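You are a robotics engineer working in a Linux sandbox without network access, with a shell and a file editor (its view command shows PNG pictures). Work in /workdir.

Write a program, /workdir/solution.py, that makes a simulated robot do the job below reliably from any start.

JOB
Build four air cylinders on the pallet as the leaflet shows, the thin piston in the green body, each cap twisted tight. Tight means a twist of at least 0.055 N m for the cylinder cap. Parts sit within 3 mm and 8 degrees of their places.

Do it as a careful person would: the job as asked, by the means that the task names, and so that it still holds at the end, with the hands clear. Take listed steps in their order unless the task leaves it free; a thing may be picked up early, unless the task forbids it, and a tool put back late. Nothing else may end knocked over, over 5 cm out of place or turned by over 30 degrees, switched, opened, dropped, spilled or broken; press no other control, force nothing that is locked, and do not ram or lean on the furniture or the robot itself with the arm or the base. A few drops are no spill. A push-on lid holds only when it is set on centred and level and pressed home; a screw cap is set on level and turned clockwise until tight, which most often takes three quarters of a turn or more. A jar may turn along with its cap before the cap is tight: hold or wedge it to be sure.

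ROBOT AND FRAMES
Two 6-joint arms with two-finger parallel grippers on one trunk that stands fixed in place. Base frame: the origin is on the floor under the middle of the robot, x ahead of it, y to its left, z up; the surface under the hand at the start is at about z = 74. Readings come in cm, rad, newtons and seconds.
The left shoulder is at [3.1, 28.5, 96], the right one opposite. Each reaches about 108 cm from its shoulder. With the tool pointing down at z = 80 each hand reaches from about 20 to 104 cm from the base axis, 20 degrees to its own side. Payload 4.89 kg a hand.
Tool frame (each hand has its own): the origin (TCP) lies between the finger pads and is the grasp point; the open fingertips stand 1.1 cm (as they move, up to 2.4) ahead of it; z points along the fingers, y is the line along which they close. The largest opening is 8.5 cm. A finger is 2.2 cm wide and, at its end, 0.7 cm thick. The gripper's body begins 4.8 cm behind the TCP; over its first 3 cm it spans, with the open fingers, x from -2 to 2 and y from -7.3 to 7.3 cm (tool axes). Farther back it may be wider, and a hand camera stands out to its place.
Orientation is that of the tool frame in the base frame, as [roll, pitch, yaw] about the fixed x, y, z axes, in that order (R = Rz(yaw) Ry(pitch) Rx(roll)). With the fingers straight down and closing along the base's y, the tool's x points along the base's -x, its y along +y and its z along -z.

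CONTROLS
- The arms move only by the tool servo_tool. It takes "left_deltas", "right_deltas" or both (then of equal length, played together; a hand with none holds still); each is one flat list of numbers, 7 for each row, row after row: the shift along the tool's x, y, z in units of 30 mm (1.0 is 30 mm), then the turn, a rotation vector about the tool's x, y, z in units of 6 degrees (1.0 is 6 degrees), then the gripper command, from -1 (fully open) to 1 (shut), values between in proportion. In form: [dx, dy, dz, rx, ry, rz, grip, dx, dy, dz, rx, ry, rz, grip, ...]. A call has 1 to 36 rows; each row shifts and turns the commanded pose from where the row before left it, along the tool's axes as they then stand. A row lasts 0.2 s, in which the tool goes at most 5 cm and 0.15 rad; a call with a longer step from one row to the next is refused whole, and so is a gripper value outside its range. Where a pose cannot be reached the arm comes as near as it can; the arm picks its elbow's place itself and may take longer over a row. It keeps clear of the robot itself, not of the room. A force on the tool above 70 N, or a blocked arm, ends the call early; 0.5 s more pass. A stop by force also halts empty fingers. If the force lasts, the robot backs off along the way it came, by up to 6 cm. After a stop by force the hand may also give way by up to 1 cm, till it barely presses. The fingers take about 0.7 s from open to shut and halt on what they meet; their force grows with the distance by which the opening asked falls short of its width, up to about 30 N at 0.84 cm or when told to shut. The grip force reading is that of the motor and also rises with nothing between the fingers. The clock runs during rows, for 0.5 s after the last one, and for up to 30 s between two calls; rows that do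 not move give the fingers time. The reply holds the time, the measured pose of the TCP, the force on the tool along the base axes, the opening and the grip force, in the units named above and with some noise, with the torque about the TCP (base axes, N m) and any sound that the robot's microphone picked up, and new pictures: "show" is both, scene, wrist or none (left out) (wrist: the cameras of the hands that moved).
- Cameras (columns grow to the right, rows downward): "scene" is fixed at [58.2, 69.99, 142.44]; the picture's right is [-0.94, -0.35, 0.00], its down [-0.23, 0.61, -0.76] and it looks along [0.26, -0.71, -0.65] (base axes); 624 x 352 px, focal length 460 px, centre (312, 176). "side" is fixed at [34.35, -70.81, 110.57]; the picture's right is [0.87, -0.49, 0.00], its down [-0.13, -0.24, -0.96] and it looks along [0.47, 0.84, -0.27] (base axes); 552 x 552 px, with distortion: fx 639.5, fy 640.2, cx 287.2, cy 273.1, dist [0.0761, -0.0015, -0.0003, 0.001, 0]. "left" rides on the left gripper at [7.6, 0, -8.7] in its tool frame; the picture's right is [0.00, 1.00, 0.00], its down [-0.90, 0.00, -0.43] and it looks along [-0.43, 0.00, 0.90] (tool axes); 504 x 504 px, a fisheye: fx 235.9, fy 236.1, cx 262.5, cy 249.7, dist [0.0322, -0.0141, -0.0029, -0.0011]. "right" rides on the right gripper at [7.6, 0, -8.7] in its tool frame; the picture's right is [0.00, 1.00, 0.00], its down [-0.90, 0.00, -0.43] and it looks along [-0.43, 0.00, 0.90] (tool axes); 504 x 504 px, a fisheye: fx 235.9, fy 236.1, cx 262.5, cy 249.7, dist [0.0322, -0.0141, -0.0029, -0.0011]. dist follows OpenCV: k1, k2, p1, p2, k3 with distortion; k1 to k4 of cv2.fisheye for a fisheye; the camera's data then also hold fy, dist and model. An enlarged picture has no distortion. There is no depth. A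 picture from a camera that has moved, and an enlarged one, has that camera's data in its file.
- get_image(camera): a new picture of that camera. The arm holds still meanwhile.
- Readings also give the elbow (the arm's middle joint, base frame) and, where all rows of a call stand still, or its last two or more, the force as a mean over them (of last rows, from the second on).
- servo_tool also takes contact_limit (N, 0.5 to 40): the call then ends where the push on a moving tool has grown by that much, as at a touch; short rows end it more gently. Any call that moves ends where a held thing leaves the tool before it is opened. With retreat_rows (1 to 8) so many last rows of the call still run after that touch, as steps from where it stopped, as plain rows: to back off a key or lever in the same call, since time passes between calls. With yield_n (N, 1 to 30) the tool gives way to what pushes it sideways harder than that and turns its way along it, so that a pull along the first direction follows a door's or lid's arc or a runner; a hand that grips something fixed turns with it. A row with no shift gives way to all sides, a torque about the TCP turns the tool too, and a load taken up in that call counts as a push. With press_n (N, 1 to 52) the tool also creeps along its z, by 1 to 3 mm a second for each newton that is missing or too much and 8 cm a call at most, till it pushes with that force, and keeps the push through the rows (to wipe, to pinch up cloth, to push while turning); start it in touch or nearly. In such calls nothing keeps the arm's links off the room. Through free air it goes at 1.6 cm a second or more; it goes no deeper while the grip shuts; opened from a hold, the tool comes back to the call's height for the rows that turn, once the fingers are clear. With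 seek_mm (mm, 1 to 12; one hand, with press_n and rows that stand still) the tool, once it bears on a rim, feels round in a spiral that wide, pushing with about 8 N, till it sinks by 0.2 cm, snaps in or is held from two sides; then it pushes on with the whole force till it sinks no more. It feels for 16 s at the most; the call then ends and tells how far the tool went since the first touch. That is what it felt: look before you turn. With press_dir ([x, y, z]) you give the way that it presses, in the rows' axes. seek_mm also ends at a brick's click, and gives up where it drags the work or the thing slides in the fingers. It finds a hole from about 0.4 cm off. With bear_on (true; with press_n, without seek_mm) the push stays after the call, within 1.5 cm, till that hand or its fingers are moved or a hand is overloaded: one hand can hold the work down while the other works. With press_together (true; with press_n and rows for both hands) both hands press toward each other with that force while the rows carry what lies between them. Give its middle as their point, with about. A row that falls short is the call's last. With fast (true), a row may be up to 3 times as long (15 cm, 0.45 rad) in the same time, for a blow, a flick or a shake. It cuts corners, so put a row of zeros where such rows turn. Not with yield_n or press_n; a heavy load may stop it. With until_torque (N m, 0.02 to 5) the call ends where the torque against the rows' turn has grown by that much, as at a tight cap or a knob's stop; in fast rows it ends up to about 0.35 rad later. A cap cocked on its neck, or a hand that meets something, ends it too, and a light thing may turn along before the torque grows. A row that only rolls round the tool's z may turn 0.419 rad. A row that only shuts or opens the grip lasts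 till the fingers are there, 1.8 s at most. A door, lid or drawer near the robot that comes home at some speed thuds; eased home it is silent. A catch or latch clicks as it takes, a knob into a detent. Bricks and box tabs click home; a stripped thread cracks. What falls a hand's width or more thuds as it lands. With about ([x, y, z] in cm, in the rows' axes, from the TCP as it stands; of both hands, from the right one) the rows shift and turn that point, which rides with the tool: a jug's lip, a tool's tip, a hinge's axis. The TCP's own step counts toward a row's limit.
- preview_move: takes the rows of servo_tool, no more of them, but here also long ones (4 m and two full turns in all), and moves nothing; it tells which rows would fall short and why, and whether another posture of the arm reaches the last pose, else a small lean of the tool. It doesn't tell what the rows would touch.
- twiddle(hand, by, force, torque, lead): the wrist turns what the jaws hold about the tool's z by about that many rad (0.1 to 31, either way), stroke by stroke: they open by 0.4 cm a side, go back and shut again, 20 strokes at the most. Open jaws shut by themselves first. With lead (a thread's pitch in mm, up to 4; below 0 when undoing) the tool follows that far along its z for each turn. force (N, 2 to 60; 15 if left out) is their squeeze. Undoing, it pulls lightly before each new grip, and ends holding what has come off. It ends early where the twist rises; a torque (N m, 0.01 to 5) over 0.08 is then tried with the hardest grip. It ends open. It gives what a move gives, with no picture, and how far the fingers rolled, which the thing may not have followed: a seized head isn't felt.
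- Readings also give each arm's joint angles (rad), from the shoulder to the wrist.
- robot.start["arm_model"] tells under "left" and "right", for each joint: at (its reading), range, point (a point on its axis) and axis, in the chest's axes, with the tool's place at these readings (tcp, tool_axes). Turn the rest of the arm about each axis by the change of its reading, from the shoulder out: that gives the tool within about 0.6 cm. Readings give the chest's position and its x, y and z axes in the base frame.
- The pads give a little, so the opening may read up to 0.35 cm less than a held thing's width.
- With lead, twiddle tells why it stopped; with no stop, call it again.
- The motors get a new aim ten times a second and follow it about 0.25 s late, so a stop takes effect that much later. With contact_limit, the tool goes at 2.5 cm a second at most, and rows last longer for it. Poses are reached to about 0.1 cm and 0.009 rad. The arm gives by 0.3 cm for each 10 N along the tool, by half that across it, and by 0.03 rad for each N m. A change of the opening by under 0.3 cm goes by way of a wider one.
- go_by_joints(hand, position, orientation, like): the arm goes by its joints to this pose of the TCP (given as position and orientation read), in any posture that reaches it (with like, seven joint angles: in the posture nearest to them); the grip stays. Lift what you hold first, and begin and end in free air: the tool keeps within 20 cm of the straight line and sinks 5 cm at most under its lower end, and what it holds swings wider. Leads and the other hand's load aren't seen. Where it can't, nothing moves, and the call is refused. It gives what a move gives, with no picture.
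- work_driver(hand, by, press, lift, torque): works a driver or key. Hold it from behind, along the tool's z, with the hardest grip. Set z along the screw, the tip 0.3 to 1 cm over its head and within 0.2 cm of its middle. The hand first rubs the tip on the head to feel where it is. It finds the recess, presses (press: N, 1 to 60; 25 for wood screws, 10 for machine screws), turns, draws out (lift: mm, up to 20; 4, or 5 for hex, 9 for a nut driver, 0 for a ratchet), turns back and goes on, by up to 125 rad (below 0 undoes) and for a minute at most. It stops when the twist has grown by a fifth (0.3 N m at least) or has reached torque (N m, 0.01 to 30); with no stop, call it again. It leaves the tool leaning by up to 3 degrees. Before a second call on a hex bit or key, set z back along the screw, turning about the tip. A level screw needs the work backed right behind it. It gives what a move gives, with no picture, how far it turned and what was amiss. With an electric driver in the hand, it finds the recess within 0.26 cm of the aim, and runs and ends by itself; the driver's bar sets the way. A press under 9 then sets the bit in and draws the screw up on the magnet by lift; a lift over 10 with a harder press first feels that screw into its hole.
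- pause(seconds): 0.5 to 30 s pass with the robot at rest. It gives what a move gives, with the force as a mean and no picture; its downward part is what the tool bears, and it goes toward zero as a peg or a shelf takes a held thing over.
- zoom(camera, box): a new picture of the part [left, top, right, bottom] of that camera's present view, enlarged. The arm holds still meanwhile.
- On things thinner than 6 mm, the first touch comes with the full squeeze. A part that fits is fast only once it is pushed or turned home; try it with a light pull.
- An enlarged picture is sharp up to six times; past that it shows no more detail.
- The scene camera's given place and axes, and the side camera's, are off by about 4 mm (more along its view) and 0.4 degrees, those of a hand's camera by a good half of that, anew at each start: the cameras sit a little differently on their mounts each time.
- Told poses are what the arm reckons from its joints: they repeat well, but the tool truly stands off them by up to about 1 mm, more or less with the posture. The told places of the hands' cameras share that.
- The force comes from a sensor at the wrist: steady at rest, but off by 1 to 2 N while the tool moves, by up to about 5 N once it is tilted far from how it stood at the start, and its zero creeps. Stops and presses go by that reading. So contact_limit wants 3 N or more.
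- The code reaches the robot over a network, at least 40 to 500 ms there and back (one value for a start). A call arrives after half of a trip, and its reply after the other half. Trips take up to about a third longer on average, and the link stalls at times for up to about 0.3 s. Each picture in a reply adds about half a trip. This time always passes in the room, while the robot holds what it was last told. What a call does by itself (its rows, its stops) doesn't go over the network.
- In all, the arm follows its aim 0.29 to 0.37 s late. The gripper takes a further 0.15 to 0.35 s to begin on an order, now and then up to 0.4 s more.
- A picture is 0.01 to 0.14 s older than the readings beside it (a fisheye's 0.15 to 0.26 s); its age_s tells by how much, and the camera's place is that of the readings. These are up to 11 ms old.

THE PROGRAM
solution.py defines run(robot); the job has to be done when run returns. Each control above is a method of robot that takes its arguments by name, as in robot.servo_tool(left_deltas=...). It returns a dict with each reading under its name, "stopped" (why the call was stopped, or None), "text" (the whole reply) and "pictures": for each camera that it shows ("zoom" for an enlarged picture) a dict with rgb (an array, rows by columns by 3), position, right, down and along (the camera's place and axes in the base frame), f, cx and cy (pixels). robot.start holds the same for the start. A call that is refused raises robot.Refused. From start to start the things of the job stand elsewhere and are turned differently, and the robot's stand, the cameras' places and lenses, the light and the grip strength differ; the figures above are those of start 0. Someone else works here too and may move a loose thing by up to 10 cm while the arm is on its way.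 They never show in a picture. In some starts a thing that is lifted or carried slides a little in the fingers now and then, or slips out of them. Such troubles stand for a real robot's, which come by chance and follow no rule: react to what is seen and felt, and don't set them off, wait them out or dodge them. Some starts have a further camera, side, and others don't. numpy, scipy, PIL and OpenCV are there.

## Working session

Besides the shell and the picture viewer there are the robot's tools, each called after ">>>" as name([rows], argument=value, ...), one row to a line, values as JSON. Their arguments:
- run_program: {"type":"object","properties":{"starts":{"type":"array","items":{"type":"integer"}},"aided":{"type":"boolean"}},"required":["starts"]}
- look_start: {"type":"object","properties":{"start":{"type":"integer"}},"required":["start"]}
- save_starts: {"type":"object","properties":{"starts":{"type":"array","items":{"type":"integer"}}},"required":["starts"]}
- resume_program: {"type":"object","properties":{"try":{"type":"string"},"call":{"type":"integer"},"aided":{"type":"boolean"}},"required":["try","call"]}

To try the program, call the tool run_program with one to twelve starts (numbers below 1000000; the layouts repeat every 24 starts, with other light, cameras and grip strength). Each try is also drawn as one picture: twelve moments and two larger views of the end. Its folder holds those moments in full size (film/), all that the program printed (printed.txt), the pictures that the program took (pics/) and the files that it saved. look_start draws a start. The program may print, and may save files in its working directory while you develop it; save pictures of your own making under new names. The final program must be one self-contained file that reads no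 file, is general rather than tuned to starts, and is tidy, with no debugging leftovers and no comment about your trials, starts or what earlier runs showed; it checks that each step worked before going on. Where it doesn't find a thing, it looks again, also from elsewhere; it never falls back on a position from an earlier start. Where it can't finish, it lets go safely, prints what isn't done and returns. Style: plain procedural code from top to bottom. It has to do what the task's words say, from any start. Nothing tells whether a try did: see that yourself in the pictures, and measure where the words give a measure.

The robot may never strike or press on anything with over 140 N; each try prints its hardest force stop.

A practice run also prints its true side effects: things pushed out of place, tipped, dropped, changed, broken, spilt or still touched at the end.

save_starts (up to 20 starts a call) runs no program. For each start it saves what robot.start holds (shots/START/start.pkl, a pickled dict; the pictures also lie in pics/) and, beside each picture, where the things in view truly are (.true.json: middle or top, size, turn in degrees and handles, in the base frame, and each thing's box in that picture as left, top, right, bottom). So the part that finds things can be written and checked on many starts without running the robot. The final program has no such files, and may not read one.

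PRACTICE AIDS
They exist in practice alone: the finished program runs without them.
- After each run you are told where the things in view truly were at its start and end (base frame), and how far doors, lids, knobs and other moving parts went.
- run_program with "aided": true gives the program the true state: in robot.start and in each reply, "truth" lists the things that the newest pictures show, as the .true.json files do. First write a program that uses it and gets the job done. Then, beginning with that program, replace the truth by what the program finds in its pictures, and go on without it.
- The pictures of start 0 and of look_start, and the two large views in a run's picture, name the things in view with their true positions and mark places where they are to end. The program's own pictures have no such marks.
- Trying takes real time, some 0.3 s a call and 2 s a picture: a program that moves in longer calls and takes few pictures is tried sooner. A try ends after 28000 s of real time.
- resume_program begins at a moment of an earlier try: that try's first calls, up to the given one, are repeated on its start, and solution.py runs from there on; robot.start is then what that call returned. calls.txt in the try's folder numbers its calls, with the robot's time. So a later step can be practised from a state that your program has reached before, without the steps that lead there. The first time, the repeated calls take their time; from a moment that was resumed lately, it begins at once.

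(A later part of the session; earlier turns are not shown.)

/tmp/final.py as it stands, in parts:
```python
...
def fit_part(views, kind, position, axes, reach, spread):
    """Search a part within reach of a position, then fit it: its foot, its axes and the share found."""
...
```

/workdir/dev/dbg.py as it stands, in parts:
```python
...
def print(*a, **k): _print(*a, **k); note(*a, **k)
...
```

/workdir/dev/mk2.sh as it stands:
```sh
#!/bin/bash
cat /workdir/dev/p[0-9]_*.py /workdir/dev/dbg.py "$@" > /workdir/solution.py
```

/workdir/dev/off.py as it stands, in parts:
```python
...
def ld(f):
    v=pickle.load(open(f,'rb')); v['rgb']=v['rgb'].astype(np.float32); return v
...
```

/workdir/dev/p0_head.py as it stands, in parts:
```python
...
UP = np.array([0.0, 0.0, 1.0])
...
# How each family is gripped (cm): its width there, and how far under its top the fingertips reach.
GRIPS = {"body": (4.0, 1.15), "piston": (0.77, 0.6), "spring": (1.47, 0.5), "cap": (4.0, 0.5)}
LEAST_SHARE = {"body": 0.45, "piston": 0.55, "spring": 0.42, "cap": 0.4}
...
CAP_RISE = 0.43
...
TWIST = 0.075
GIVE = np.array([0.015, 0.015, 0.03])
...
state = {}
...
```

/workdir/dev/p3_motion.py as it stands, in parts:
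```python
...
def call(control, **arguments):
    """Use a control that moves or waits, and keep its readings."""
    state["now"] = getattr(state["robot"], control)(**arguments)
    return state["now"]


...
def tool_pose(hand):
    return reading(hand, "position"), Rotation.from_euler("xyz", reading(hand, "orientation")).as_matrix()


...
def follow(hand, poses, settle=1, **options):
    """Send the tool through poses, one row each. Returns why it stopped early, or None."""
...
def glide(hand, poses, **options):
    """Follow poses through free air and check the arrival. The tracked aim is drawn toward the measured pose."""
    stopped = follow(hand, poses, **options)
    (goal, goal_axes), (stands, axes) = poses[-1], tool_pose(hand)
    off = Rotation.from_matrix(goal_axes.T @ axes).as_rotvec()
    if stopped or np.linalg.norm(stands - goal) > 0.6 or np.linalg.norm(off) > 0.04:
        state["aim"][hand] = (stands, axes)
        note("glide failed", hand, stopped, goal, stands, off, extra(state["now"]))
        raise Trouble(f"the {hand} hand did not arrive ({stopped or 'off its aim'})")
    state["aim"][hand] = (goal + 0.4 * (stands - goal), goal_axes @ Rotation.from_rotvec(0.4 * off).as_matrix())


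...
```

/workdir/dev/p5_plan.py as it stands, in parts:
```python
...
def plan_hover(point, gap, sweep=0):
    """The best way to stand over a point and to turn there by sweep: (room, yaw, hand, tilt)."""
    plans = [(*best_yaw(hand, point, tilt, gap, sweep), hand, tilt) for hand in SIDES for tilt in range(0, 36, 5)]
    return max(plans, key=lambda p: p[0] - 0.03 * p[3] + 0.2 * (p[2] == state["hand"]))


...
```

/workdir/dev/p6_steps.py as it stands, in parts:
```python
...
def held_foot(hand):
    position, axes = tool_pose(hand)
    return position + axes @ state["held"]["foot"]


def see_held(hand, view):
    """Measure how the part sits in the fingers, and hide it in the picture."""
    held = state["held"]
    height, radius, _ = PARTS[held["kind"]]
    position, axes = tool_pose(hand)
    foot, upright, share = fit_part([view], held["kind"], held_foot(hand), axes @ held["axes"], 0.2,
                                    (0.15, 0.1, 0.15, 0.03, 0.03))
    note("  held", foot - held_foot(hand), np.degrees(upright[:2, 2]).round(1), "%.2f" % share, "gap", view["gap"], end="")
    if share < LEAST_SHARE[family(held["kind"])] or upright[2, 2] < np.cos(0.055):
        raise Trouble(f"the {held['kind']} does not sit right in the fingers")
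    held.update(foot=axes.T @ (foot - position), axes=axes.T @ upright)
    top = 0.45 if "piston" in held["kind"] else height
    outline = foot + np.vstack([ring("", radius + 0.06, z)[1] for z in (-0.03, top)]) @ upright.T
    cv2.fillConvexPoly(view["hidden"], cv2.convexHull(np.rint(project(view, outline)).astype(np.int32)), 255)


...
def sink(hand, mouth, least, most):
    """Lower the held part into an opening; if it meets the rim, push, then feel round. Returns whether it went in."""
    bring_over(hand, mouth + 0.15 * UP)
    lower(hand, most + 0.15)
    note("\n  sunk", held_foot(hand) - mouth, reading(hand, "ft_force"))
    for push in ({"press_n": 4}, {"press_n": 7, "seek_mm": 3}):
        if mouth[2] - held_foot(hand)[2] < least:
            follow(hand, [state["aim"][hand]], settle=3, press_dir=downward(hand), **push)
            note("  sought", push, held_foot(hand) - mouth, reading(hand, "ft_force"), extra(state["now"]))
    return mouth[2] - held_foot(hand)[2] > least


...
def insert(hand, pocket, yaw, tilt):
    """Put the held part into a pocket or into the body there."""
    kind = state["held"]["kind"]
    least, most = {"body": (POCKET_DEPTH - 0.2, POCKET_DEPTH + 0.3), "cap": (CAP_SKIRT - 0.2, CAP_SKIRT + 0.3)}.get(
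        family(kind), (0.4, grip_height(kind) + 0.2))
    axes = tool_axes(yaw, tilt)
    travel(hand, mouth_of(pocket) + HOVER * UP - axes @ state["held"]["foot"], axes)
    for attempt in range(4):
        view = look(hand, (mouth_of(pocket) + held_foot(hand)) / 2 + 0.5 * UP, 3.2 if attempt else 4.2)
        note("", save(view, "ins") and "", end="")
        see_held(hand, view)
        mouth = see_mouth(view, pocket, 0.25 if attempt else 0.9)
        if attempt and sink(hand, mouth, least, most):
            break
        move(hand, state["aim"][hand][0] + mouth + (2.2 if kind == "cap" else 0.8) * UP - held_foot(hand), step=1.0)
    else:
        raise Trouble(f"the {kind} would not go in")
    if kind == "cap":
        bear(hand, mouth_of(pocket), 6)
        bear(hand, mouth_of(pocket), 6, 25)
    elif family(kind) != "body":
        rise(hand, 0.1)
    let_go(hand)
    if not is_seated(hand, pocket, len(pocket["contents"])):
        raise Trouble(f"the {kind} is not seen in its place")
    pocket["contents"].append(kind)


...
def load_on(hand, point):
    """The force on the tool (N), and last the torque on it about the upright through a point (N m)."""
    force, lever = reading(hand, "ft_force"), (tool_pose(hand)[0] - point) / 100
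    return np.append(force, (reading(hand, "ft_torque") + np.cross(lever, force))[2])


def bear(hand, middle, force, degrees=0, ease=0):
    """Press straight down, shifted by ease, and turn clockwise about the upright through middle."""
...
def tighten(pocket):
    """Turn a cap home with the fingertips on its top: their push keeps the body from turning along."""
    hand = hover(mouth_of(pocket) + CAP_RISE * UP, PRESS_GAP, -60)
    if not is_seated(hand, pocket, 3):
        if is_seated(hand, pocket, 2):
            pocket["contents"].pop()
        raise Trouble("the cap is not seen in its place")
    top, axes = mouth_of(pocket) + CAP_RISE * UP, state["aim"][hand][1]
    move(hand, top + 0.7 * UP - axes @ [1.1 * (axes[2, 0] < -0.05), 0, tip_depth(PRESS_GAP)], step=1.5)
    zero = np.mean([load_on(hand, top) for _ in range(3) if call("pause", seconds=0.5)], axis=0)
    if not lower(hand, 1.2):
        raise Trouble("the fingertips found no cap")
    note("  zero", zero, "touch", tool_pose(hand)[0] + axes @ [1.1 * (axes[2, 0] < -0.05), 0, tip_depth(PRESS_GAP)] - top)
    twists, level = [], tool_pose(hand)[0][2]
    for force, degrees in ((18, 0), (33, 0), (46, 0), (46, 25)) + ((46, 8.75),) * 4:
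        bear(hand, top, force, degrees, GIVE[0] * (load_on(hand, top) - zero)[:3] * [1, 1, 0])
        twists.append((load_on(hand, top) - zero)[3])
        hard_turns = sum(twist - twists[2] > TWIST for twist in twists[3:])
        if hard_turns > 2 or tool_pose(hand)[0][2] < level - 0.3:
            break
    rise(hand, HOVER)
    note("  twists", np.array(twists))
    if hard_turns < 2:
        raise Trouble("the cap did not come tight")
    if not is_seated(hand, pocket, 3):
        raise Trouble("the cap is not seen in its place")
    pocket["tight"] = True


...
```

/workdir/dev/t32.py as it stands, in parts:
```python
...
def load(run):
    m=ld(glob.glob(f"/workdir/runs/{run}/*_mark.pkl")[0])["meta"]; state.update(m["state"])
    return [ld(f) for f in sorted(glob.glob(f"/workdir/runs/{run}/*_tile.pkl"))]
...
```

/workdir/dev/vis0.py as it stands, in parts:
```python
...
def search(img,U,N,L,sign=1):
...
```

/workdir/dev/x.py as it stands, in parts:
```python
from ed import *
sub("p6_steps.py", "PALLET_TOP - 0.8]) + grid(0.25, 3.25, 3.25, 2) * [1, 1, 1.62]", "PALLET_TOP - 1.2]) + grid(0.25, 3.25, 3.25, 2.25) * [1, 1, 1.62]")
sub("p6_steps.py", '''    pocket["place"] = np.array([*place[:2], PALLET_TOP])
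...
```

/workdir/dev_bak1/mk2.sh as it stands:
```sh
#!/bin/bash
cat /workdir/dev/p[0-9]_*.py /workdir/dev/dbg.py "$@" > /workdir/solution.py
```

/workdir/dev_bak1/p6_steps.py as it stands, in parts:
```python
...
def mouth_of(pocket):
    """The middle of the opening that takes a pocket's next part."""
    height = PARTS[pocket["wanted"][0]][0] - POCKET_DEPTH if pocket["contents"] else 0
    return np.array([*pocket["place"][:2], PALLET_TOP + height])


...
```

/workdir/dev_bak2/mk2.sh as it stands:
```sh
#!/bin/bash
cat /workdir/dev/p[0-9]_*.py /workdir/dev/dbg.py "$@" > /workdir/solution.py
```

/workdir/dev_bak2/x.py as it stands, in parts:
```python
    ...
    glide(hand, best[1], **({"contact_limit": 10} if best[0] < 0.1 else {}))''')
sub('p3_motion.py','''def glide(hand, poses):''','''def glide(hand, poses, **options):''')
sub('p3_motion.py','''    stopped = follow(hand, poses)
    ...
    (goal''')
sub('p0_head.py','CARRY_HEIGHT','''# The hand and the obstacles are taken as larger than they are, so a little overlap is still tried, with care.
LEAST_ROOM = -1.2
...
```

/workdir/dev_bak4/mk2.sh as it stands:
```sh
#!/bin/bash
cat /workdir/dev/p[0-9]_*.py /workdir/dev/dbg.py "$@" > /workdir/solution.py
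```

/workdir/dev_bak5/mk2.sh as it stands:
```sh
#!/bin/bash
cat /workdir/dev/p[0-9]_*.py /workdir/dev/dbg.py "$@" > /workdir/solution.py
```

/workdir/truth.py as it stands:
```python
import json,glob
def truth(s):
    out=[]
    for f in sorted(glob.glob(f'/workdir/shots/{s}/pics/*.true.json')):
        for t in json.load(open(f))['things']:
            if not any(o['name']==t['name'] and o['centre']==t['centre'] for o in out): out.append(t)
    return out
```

```bash
cd /workdir/dev && nproc && cat > t41.py <<'E'
from off import *
import re
from multiprocessing import Pool
def job(a):
    f,sunk=a
    v=ld(f); m=v['meta']; p,R=m['pose']; held=m['held']; f0=p+R@held['foot']; out=[]
    for slid,reach in ((0,0.2),(0.3,0.08)):
        foot,ax,share=fit_part([v],held['kind'],f0-slid*UP,R@held['axes'],reach,(0.15,0.1,0.15,0.03,0.03))
        out.append((foot-f0,share))
    return f.split('/')[3]+'/'+f.split('/')[4][:3],held['kind'],sunk,out
J=[]
for lg in sorted(glob.glob('/workdir/runs/0[34][0-9]_*/log.txt')):
    d=os.path.dirname(lg); first=None
    for l in open(lg):
        if re.match(r'\s*ADD',l): first=None
        m=re.search(r'#(\d+)\s+held \[',l)
        if m and first is None: first=int(m.group(1))
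        if l.startswith('  sunk') and first:
            g=glob.glob(f'{d}/{first:03d}_ins.pkl')
            if g: J.append((g[0],float(re.search(r'\[(.*?)\]',l).group(1).split()[2])))
            first=0
print(len(J))
with Pool(min(8,os.cpu_count())) as P: res=P.map(job,J,8)
pickle.dump(res,open('/tmp/t41.pkl','wb'))
for n,k,s,o in res:
    if (o[1][1]>o[0][1]-0.01 and o[1][0][2]<-0.15) or s>0.08: print(n,k,'sunk',s,o[0][0],'%.2f'%o[0][1],o[1][0],'%.2f'%o[1][1])
E
OMP_NUM_THREADS=1 timeout 570 python3 t41.py | head -120
```

```text
2
880
030_start75/021 orange body sunk -0.617 [-0.04  -0.    -0.065] 0.69 [ 0.081  0.001 -0.172] 0.69
030_start76/120 cap sunk -0.363 [-0.048 -0.038 -0.012] 0.58 [ 0.097  0.055 -0.202] 0.61
031_start104/041 wide piston sunk -1.594 [ 0.017  0.014 -0.021] 0.84 [ 0.127  0.008 -0.239] 1.00
031_start106/132 wide piston sunk -1.456 [-0.019  0.026  0.007] 0.75 [ 0.133  0.022 -0.258] 0.78
031_start107/016 orange body sunk -0.644 [-0.072  0.004 -0.076] 0.68 [ 0.091 -0.    -0.185] 0.68
031_start97/085 cap sunk -0.399 [ 0.004  0.006 -0.045] 0.78 [ 0.107  0.029 -0.184] 0.77
031_start98/031 wide piston sunk -1.551 [ 0.004  0.002 -0.005] 0.85 [ 0.137  0.004 -0.258] 0.85
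031_start99/011 green body sunk -0.608 [-0.039  0.009 -0.058] 0.68 [ 0.083  0.011 -0.172] 0.70
032_start120/016 orange body sunk -0.714 [-0.034 -0.003 -0.086] 0.70 [ 0.079 -0.006 -0.183] 0.70
032_start120/061 thin piston sunk -1.658 [ 0.011 -0.01  -0.017] 0.95 [ 0.132 -0.013 -0.241] 1.00
032_start122/074 thin piston sunk 0.317 [-0.215 -0.057 -0.021] 0.80 [-0.079 -0.048 -0.297] 0.91
032_start123/021 orange body sunk 0.096 [-0.183  0.003 -0.146] 0.68 [ 0.009 -0.003 -0.323] 0.69
032_start125/221 spring sunk -1.104 [-0.003  0.001 -0.013] 0.63 [ 0.069  0.001 -0.269] 0.63
033_start144/051 wide piston sunk -1.529 [-0.032 -0.003 -0.033] 0.98 [ 0.078  0.002 -0.229] 0.98
033_start147/137 wide piston sunk -1.554 [-0.021 -0.009 -0.005] 0.87 [ 0.103 -0.007 -0.259] 0.87
033_start147/147 wide piston sunk -1.537 [-0.011 -0.005 -0.024] 0.86 [ 0.115 -0.007 -0.241] 0.98
033_start152/031 orange body sunk 0.174 [-0.169  0.003 -0.084] 0.71 [ 0.02  -0.002 -0.259] 0.68
033_start152/095 silver body sunk 0.124 [-0.21  0.01 -0.15] 0.57 [-0.012  0.009 -0.343] 0.65
033_start152/115 wide piston sunk -1.469 [-0.098  0.008  0.008] 0.75 [ 0.079  0.004 -0.315] 1.00
033_start152/186 cap sunk -0.398 [-0.02  -0.009 -0.037] 0.79 [ 0.085  0.013 -0.172] 0.83
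033_start152/200 cap sunk -0.401 [-0.026 -0.006 -0.026] 0.81 [ 0.078  0.008 -0.156] 0.80
037_start12/023 silver body sunk -0.035 [-0.099  0.005 -0.078] 0.61 [ 0.136 -0.014 -0.24 ] 0.68
037_start12/028 orange body sunk -0.731 [-0.09   0.005 -0.106] 0.73 [ 0.063  0.001 -0.243] 0.75
038_start18/022 silver body sunk 0.117 [ 0.041 -0.021  0.017] 0.64 [ 0.062  0.017 -0.344] 0.15
039_start228/011 orange body sunk -0.717 [-0.06   0.003 -0.082] 0.64 [ 0.12  -0.004 -0.201] 0.66
039_start229/011 green body sunk -0.661 [ 0.    -0.007 -0.048] 0.71 [ 0.12  -0.001 -0.161] 0.71
039_start229/016 orange body sunk -0.676 [ 0.002 -0.005 -0.067] 0.72 [ 0.098 -0.003 -0.15 ] 0.73
039_start229/031 thin piston sunk -0.802 [-0.165  0.006  0.017] 0.74 [ 0.007  0.001 -0.301] 1.00
039_start231/016 orange body sunk -0.65 [-0.031 -0.018 -0.053] 0.67 [ 0.102 -0.008 -0.167] 0.67
039_start231/046 wide piston sunk -1.599 [ 0.011  0.002 -0.024] 0.98 [ 0.126  0.004 -0.231] 0.98
039_start234/034 silver body sunk -0.613 [-0.121  0.038 -0.047] 0.62 [ 0.106 -0.05  -0.187] 0.66
039_start234/187 cap sunk -0.342 [-0.039 -0.01  -0.036] 0.66 [ 0.081  0.015 -0.175] 0.67
039_start236/011 green body sunk -0.664 [-0.073  0.009 -0.057] 0.66 [ 0.082  0.007 -0.19 ] 0.69
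039_start236/016 orange body sunk -0.685 [-0.076  0.014 -0.048] 0.62 [ 0.102  0.015 -0.163] 0.67
041_start234/015 orange body sunk 0.045 [-0.166 -0.004 -0.037] 0.53 [ 0.123 -0.012 -0.205] 0.66
048_start252/023 silver body sunk -0.666 [-0.075 -0.005 -0.044] 0.62 [ 0.116 -0.007 -0.174] 0.69
048_start252/028 orange body sunk -0.623 [-0.08   0.007 -0.049] 0.69 [ 0.069  0.004 -0.184] 0.72
048_start252/063 wide piston sunk -1.614 [-0.005 -0.007 -0.02 ] 0.95 [ 0.108 -0.013 -0.252] 0.95
048_start256/085 cap sunk -0.189 [-0.082 -0.02  -0.035] 0.74 [ 0.046 -0.    -0.205] 0.74
048_start258/121 cap sunk 0.302 [-0.257 -0.032  0.014] 0.56 [ 0.025  0.021 -0.27 ] 0.63
048_start262/016 orange body sunk -0.73 [ 0.006 -0.013 -0.096] 0.70 [ 0.117 -0.001 -0.187] 0.70
048_start262/026 silver body sunk -0.667 [-0.078 -0.025 -0.065] 0.56 [ 0.121 -0.023 -0.201] 0.63
048_start262/036 wide piston sunk -1.68 [-0.003 -0.018 -0.036] 0.98 [ 0.105 -0.017 -0.243] 1.00
048_start262/041 wide piston sunk -1.649 [-0.011 -0.026 -0.025] 0.93 [ 0.1   -0.022 -0.252] 0.98
```

```bash
cd /workdir/dev && python3 - <<'E'
import pickle,numpy as np
np.set_printoptions(precision=3,suppress=True)
res=pickle.load(open('/tmp/t41.pkl','rb'))
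for n,k,s,o in res:
    m=[sh-3*np.hypot(*d[:2]) for d,sh in o]
    if m[1]>m[0] and np.linalg.norm(o[0][0]-o[1][0])>0.05: print(n,k,'sunk',s,o[0][0],'%.2f'%o[0][1],o[1][0],'%.2f'%o[1][1])
E
```

```text
030_start74/071 cap sunk -0.298 [-0.155 -0.025  0.   ] 0.71 [-0.043 -0.012 -0.149] 0.66
032_start121/011 green body sunk -0.64 [-0.08   0.001 -0.02 ] 0.69 [ 0.035  0.004 -0.124] 0.66
032_start121/082 spring sunk -0.865 [0.086 0.003 0.038] 0.66 [ 0.02  -0.005 -0.297] 0.50
032_start122/074 thin piston sunk 0.317 [-0.215 -0.057 -0.021] 0.80 [-0.079 -0.048 -0.297] 0.91
032_start123/021 orange body sunk 0.096 [-0.183  0.003 -0.146] 0.68 [ 0.009 -0.003 -0.323] 0.69
032_start124/132 spring sunk -0.823 [-0.095  0.003  0.022] 0.75 [ 0.015  0.005 -0.266] 0.59
033_start152/031 orange body sunk 0.174 [-0.169  0.003 -0.084] 0.71 [ 0.02  -0.002 -0.259] 0.68
033_start152/095 silver body sunk 0.124 [-0.21  0.01 -0.15] 0.57 [-0.012  0.009 -0.343] 0.65
033_start152/115 wide piston sunk -1.469 [-0.098  0.008  0.008] 0.75 [ 0.079  0.004 -0.315] 1.00
037_start12/028 orange body sunk -0.731 [-0.09   0.005 -0.106] 0.73 [ 0.063  0.001 -0.243] 0.75
039_start228/065 spring sunk -0.112 [ 0.193  0.032 -0.007] 0.53 [-0.027  0.025 -0.303] 0.35
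039_start229/031 thin piston sunk -0.802 [-0.165  0.006  0.017] 0.74 [ 0.007  0.001 -0.301] 1.00
039_start234/034 silver body sunk -0.613 [-0.121  0.038 -0.047] 0.62 [ 0.106 -0.05  -0.187] 0.66
039_start236/011 green body sunk -0.664 [-0.073  0.009 -0.057] 0.66 [ 0.082  0.007 -0.19 ] 0.69
039_start236/085 cap sunk -0.312 [-0.084 -0.005 -0.003] 0.80 [ 0.053  0.017 -0.165] 0.74
041_start234/015 orange body sunk 0.045 [-0.166 -0.004 -0.037] 0.53 [ 0.123 -0.012 -0.205] 0.66
048_start106/026 green body sunk -0.036 [-0.107  0.015  0.014] 0.58 [ 0.076 -0.012 -0.096] 0.69
048_start252/028 orange body sunk -0.623 [-0.08   0.007 -0.049] 0.69 [ 0.069  0.004 -0.184] 0.72
048_start256/085 cap sunk -0.189 [-0.082 -0.02  -0.035] 0.74 [ 0.046 -0.    -0.205] 0.74
048_start257/113 cap sunk -0.287 [0.03  0.011 0.05 ] 0.47 [ 0.021  0.008 -0.357] 0.46
048_start258/121 cap sunk 0.302 [-0.257 -0.032  0.014] 0.56 [ 0.025  0.021 -0.27 ] 0.63
048_start259/051 spring sunk -1.01 [-0.116  0.003 -0.027] 0.71 [ 0.054  0.006 -0.263] 0.62
048_start260/056 spring sunk -0.788 [-0.164 -0.028 -0.025] 0.69 [ 0.069 -0.024 -0.296] 0.51
048_start262/066 spring sunk -0.94 [-0.13  -0.01   0.027] 0.76 [ 0.05   0.003 -0.27 ] 0.54
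```

```bash
cd /workdir/dev && cat ed.py | head -30; python3 - <<'E'
def sub(p,a,b):
    s=open(p).read(); assert s.count(a)==1,(p,a,s.count(a)); open(p,'w').write(s.replace(a,b))
sub('p0_head.py','"cap": (4.0, 0.5)','"cap": (4.0, 0.46)')
sub('p3_motion.py','''    stopped = follow(hand, poses, **options)
    (goal, goal_axes), (stands, axes) = poses[-1], tool_pose(hand)
''','''    stopped = follow(hand, poses, **options)
    if np.linalg.norm(tool_pose(hand)[0] - poses[-1][0]) > 0.3:
        call("pause", seconds=0.5)
    (goal, goal_axes), (stands, axes) = poses[-1], tool_pose(hand)
''')
sub('p6_steps.py','''    """Measure how the part sits in the fingers, and hide it in the picture."""
    held = state["held"]
''','''    """Measure how the part sits in the fingers, and hide it in the picture.

    A part that seems to have shifted sideways may have slid down instead: the better fit decides.
    """
    held, spread = state["held"], (0.15, 0.1, 0.15, 0.03, 0.03)
''')
sub('p6_steps.py','''    foot, upright, share = fit_part([view], held["kind"], held_foot(hand), axes @ held["axes"], 0.2,
                                    (0.15, 0.1, 0.15, 0.03, 0.03))
''','''    fits = [fit_part([view], held["kind"], held_foot(hand), axes @ held["axes"], 0.2, spread)]
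    if np.linalg.norm((fits[0][0] - held_foot(hand))[:2]) > 0.14:
        fits.append(fit_part([view], held["kind"], held_foot(hand) - 0.3 * UP, axes @ held["axes"], 0.08, spread))
    foot, upright, share = max(fits, key=lambda fit: fit[2])
''')
sub('p6_steps.py','''    for push in ({"press_n": 4}, {"press_n": 7, "seek_mm": 3}):
        if mouth[2] - held_foot(hand)[2] < least:
''','''    rim = max(mouth[2], held_foot(hand)[2])
    for push in ({"press_n": 4}, {"press_n": 7, "seek_mm": 3}):
        if rim - held_foot(hand)[2] < least:
''')
sub('p6_steps.py','    return mouth[2] - held_foot(hand)[2] > least','    return rim - held_foot(hand)[2] > least')
sub('p6_steps.py','''    """Put the held part into a pocket or into the body there."""''','''    """Put the held part into a pocket or into the body there.

    A cap is not lifted for another try, as it may have caught the body and would pull it out.
    """''')
sub('p6_steps.py','if attempt and sink(hand, mouth, least, most):','if attempt and (sink(hand, mouth, least, most) or kind == "cap"):')
sub('p6_steps.py','PRESS_GAP, -60)','PRESS_GAP, -70)')
sub('p6_steps.py','''    twists, level = [], tool_pose(hand)[0][2]
    for force, degrees in ((18, 0), (33, 0), (46, 0), (46, 25)) + ((46, 8.75),) * 4:
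        bear(hand, top, force, degrees, GIVE[0] * (load_on(hand, top) - zero)[:3] * [1, 1, 0])
        twists.append((load_on(hand, top) - zero)[3])
        hard_turns = sum(twist - twists[2] > TWIST for twist in twists[3:])
''','''    hard_turns, level = 0, tool_pose(hand)[0][2]
    note("", (twists := []) or "", end="")
    for force, degrees in ((18, 0), (33, 0), (46, 0), (46, 35)) + ((46, 7),) * 5:
        bear(hand, top, force, degrees, GIVE[0] * (load_on(hand, top) - zero)[:3] * [1, 1, 0])
        hard_turns += degrees > 0 and (load_on(hand, top) - zero)[3] > TWIST
        note("", twists.append((load_on(hand, top) - zero)[3]) or "", end="")
''')
E
cat > t42.py <<'E'
from off import *
def note(*a,**k): pass
for d in sorted(glob.glob('/workdir/runs/048_*')+glob.glob('/workdir/runs/039_*')+glob.glob('/workdir/runs/031_*')):
    fs=sorted(glob.glob(d+'/*_done.pkl'))
    m=pickle.load(open(fs[-1],'rb'))['meta']['state']
    if not m: continue
    state.update(m); out=[]
    for p in state['pockets']:
        if p['contents']: out.append(' '.join('%.1f/%d'%(r[0],r[3]) for r in [plan_hover(mouth_of(p)+CAP_RISE*UP,1.1,s) for s in (-60,-70)]))
    print(d[-12:],' | '.join(out))
E
timeout 550 python3 t42.py
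```

```text
def sub(f,a,b,n=1):
    s=open(f).read(); assert a in s,(f,a); open(f,'w').write(s.replace(a,b,n))
def between(f,start,end,new):
    s=open(f).read(); i=s.index(start); j=s.index(end,i) if end else len(s); open(f,'w').write(s[:i]+new+s[j:])
031_start100 1.5/0 1.5/0 | 1.5/0 1.5/0 | 1.5/15 1.5/15 | 1.5/0 1.5/0
031_start101 1.5/0 1.5/0 | 1.5/0 1.5/0 | 1.5/0 1.5/0 | 1.5/0 1.5/0
031_start102 1.5/0 1.5/0 | 1.5/0 1.5/0 | 1.5/0 1.5/0 | 1.5/0 1.5/0
031_start103 1.5/5 1.5/5 | 1.5/20 1.5/15 | 1.5/5 1.5/5
031_start104 1.5/0 1.5/0 | 1.5/0 1.5/0 | 1.5/0 1.5/0 | 1.5/0 1.5/0
031_start105 1.5/0 1.5/0 | 1.5/5 1.5/5 | 1.5/0 1.5/0 | 1.5/0 1.5/0
031_start106 1.5/0 1.5/0 | 1.5/20 1.5/25
031_start107 1.5/15 1.5/15 | 1.5/20 1.5/20 | 1.5/0 1.5/0 | 1.5/5 1.5/5
/031_start96 1.5/5 1.5/5 | 1.5/10 1.5/10 | 1.5/0 1.5/0 | 1.5/0 1.5/0
/031_start97 1.5/0 1.5/0 | 1.5/5 1.5/5 | 1.5/0 1.5/0 | 1.5/0 1.5/0
/031_start98 1.5/0 1.5/0 | 1.5/0 1.5/0 | 1.5/0 1.5/0 | 1.5/0 1.5/0
/031_start99 1.5/0 1.5/0 | 1.5/10 1.5/10 | 1.5/0 1.5/0 | 1.5/0 1.5/0
039_start228 1.5/15 1.5/15 | 1.5/15 1.5/15 | 1.5/0 1.5/0 | 1.5/0 1.5/0
039_start229 1.5/0 1.5/0 | 1.5/0 1.5/0 | 1.5/0 1.5/0 | 1.5/0 1.5/0
039_start230 1.5/15 1.4/15 | 1.5/20 1.5/20 | 1.5/0 1.5/0 | 1.5/5 1.5/5
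039_start231 1.5/0 1.5/0 | 1.5/10 1.5/5 | 1.5/0 1.5/0 | 1.5/0 1.5/0
039_start232 1.5/10 1.5/10 | 1.5/15 1.5/15 | 1.5/0 1.5/0 | 1.5/0 1.5/0
039_start233 1.5/0 1.5/0 | 1.5/10 1.5/10 | 1.5/0 1.5/0 | 1.5/0 1.5/0
039_start234 1.5/5 1.4/5 | 1.5/15 1.5/15 | 1.5/0 1.5/0
039_start235 1.5/10 1.5/10 | 1.5/15 1.5/15 | 1.5/0 1.5/0 | 1.5/0 1.5/0
039_start236 1.5/15 1.5/15 | 1.5/20 1.5/20 | 1.5/0 1.5/0 | 1.5/5 1.5/5
039_start237 1.5/5 1.5/5 | 1.5/15 1.5/15 | 1.5/0 1.5/0 | 1.5/0 1.5/0
039_start238 1.5/5 1.5/5 | 1.4/5 1.5/10 | 1.5/0 1.5/0 | 1.5/0 1.5/0
039_start239 1.5/0 1.5/0 | 1.5/15 1.5/20 | 1.5/0 1.5/0 | 1.5/20 1.5/20
048_start106 1.5/5 1.5/5 | 1.5/0 1.5/0 | 1.5/20 1.5/25 | 1.5/10 1.5/10
048_start252 1.5/15 1.5/15 | 1.5/15 1.5/15 | 1.5/0 1.5/0 | 1.5/0 1.5/0
048_start253 1.5/0 1.5/0 | 1.5/0 1.5/0 | 1.5/0 1.5/0 | 1.5/0 1.5/0
048_start254 1.5/15 1.5/20 | 1.5/20 1.5/20 | 1.5/0 1.5/0 | 1.5/5 1.5/5
048_start255 1.5/0 1.5/0 | 1.5/10 1.5/5 | 1.5/0 1.5/0 | 1.5/0 1.5/0
048_start256 1.5/10 1.5/10 | 1.5/15 1.5/15 | 1.5/0 1.5/0 | 1.5/0 1.5/0
048_start257 1.5/0 1.5/0 | 1.5/10 1.5/10 | 1.5/0 1.5/0 | 1.5/0 1.5/0
048_start258 1.5/10 1.5/10 | 1.5/15 1.5/15 | 1.5/0 1.5/0 | 1.5/0 1.5/0
048_start259 1.5/10 1.5/10 | 1.5/15 1.5/15 | 1.5/0 1.5/0 | 1.5/0 1.5/0
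048_start260 1.5/15 1.5/15 | 1.5/20 1.5/20 | 1.5/0 1.5/0 | 1.5/5 1.5/5
048_start261 1.5/5 1.5/5 | 1.5/15 1.5/15 | 1.5/0 1.5/0 | 1.5/0 1.5/0
048_start262 1.5/5 1.5/5 | 1.4/5 1.5/10 | 1.5/0 1.5/0 | 1.5/0 1.5/0
```

```bash
cd /workdir && dev/mk2.sh && python3 -c "import ast;ast.parse(open('solution.py').read())"; df -h /workdir | tail -1
```

```text
/dev/vda        252G   20G   62G  24% /
```

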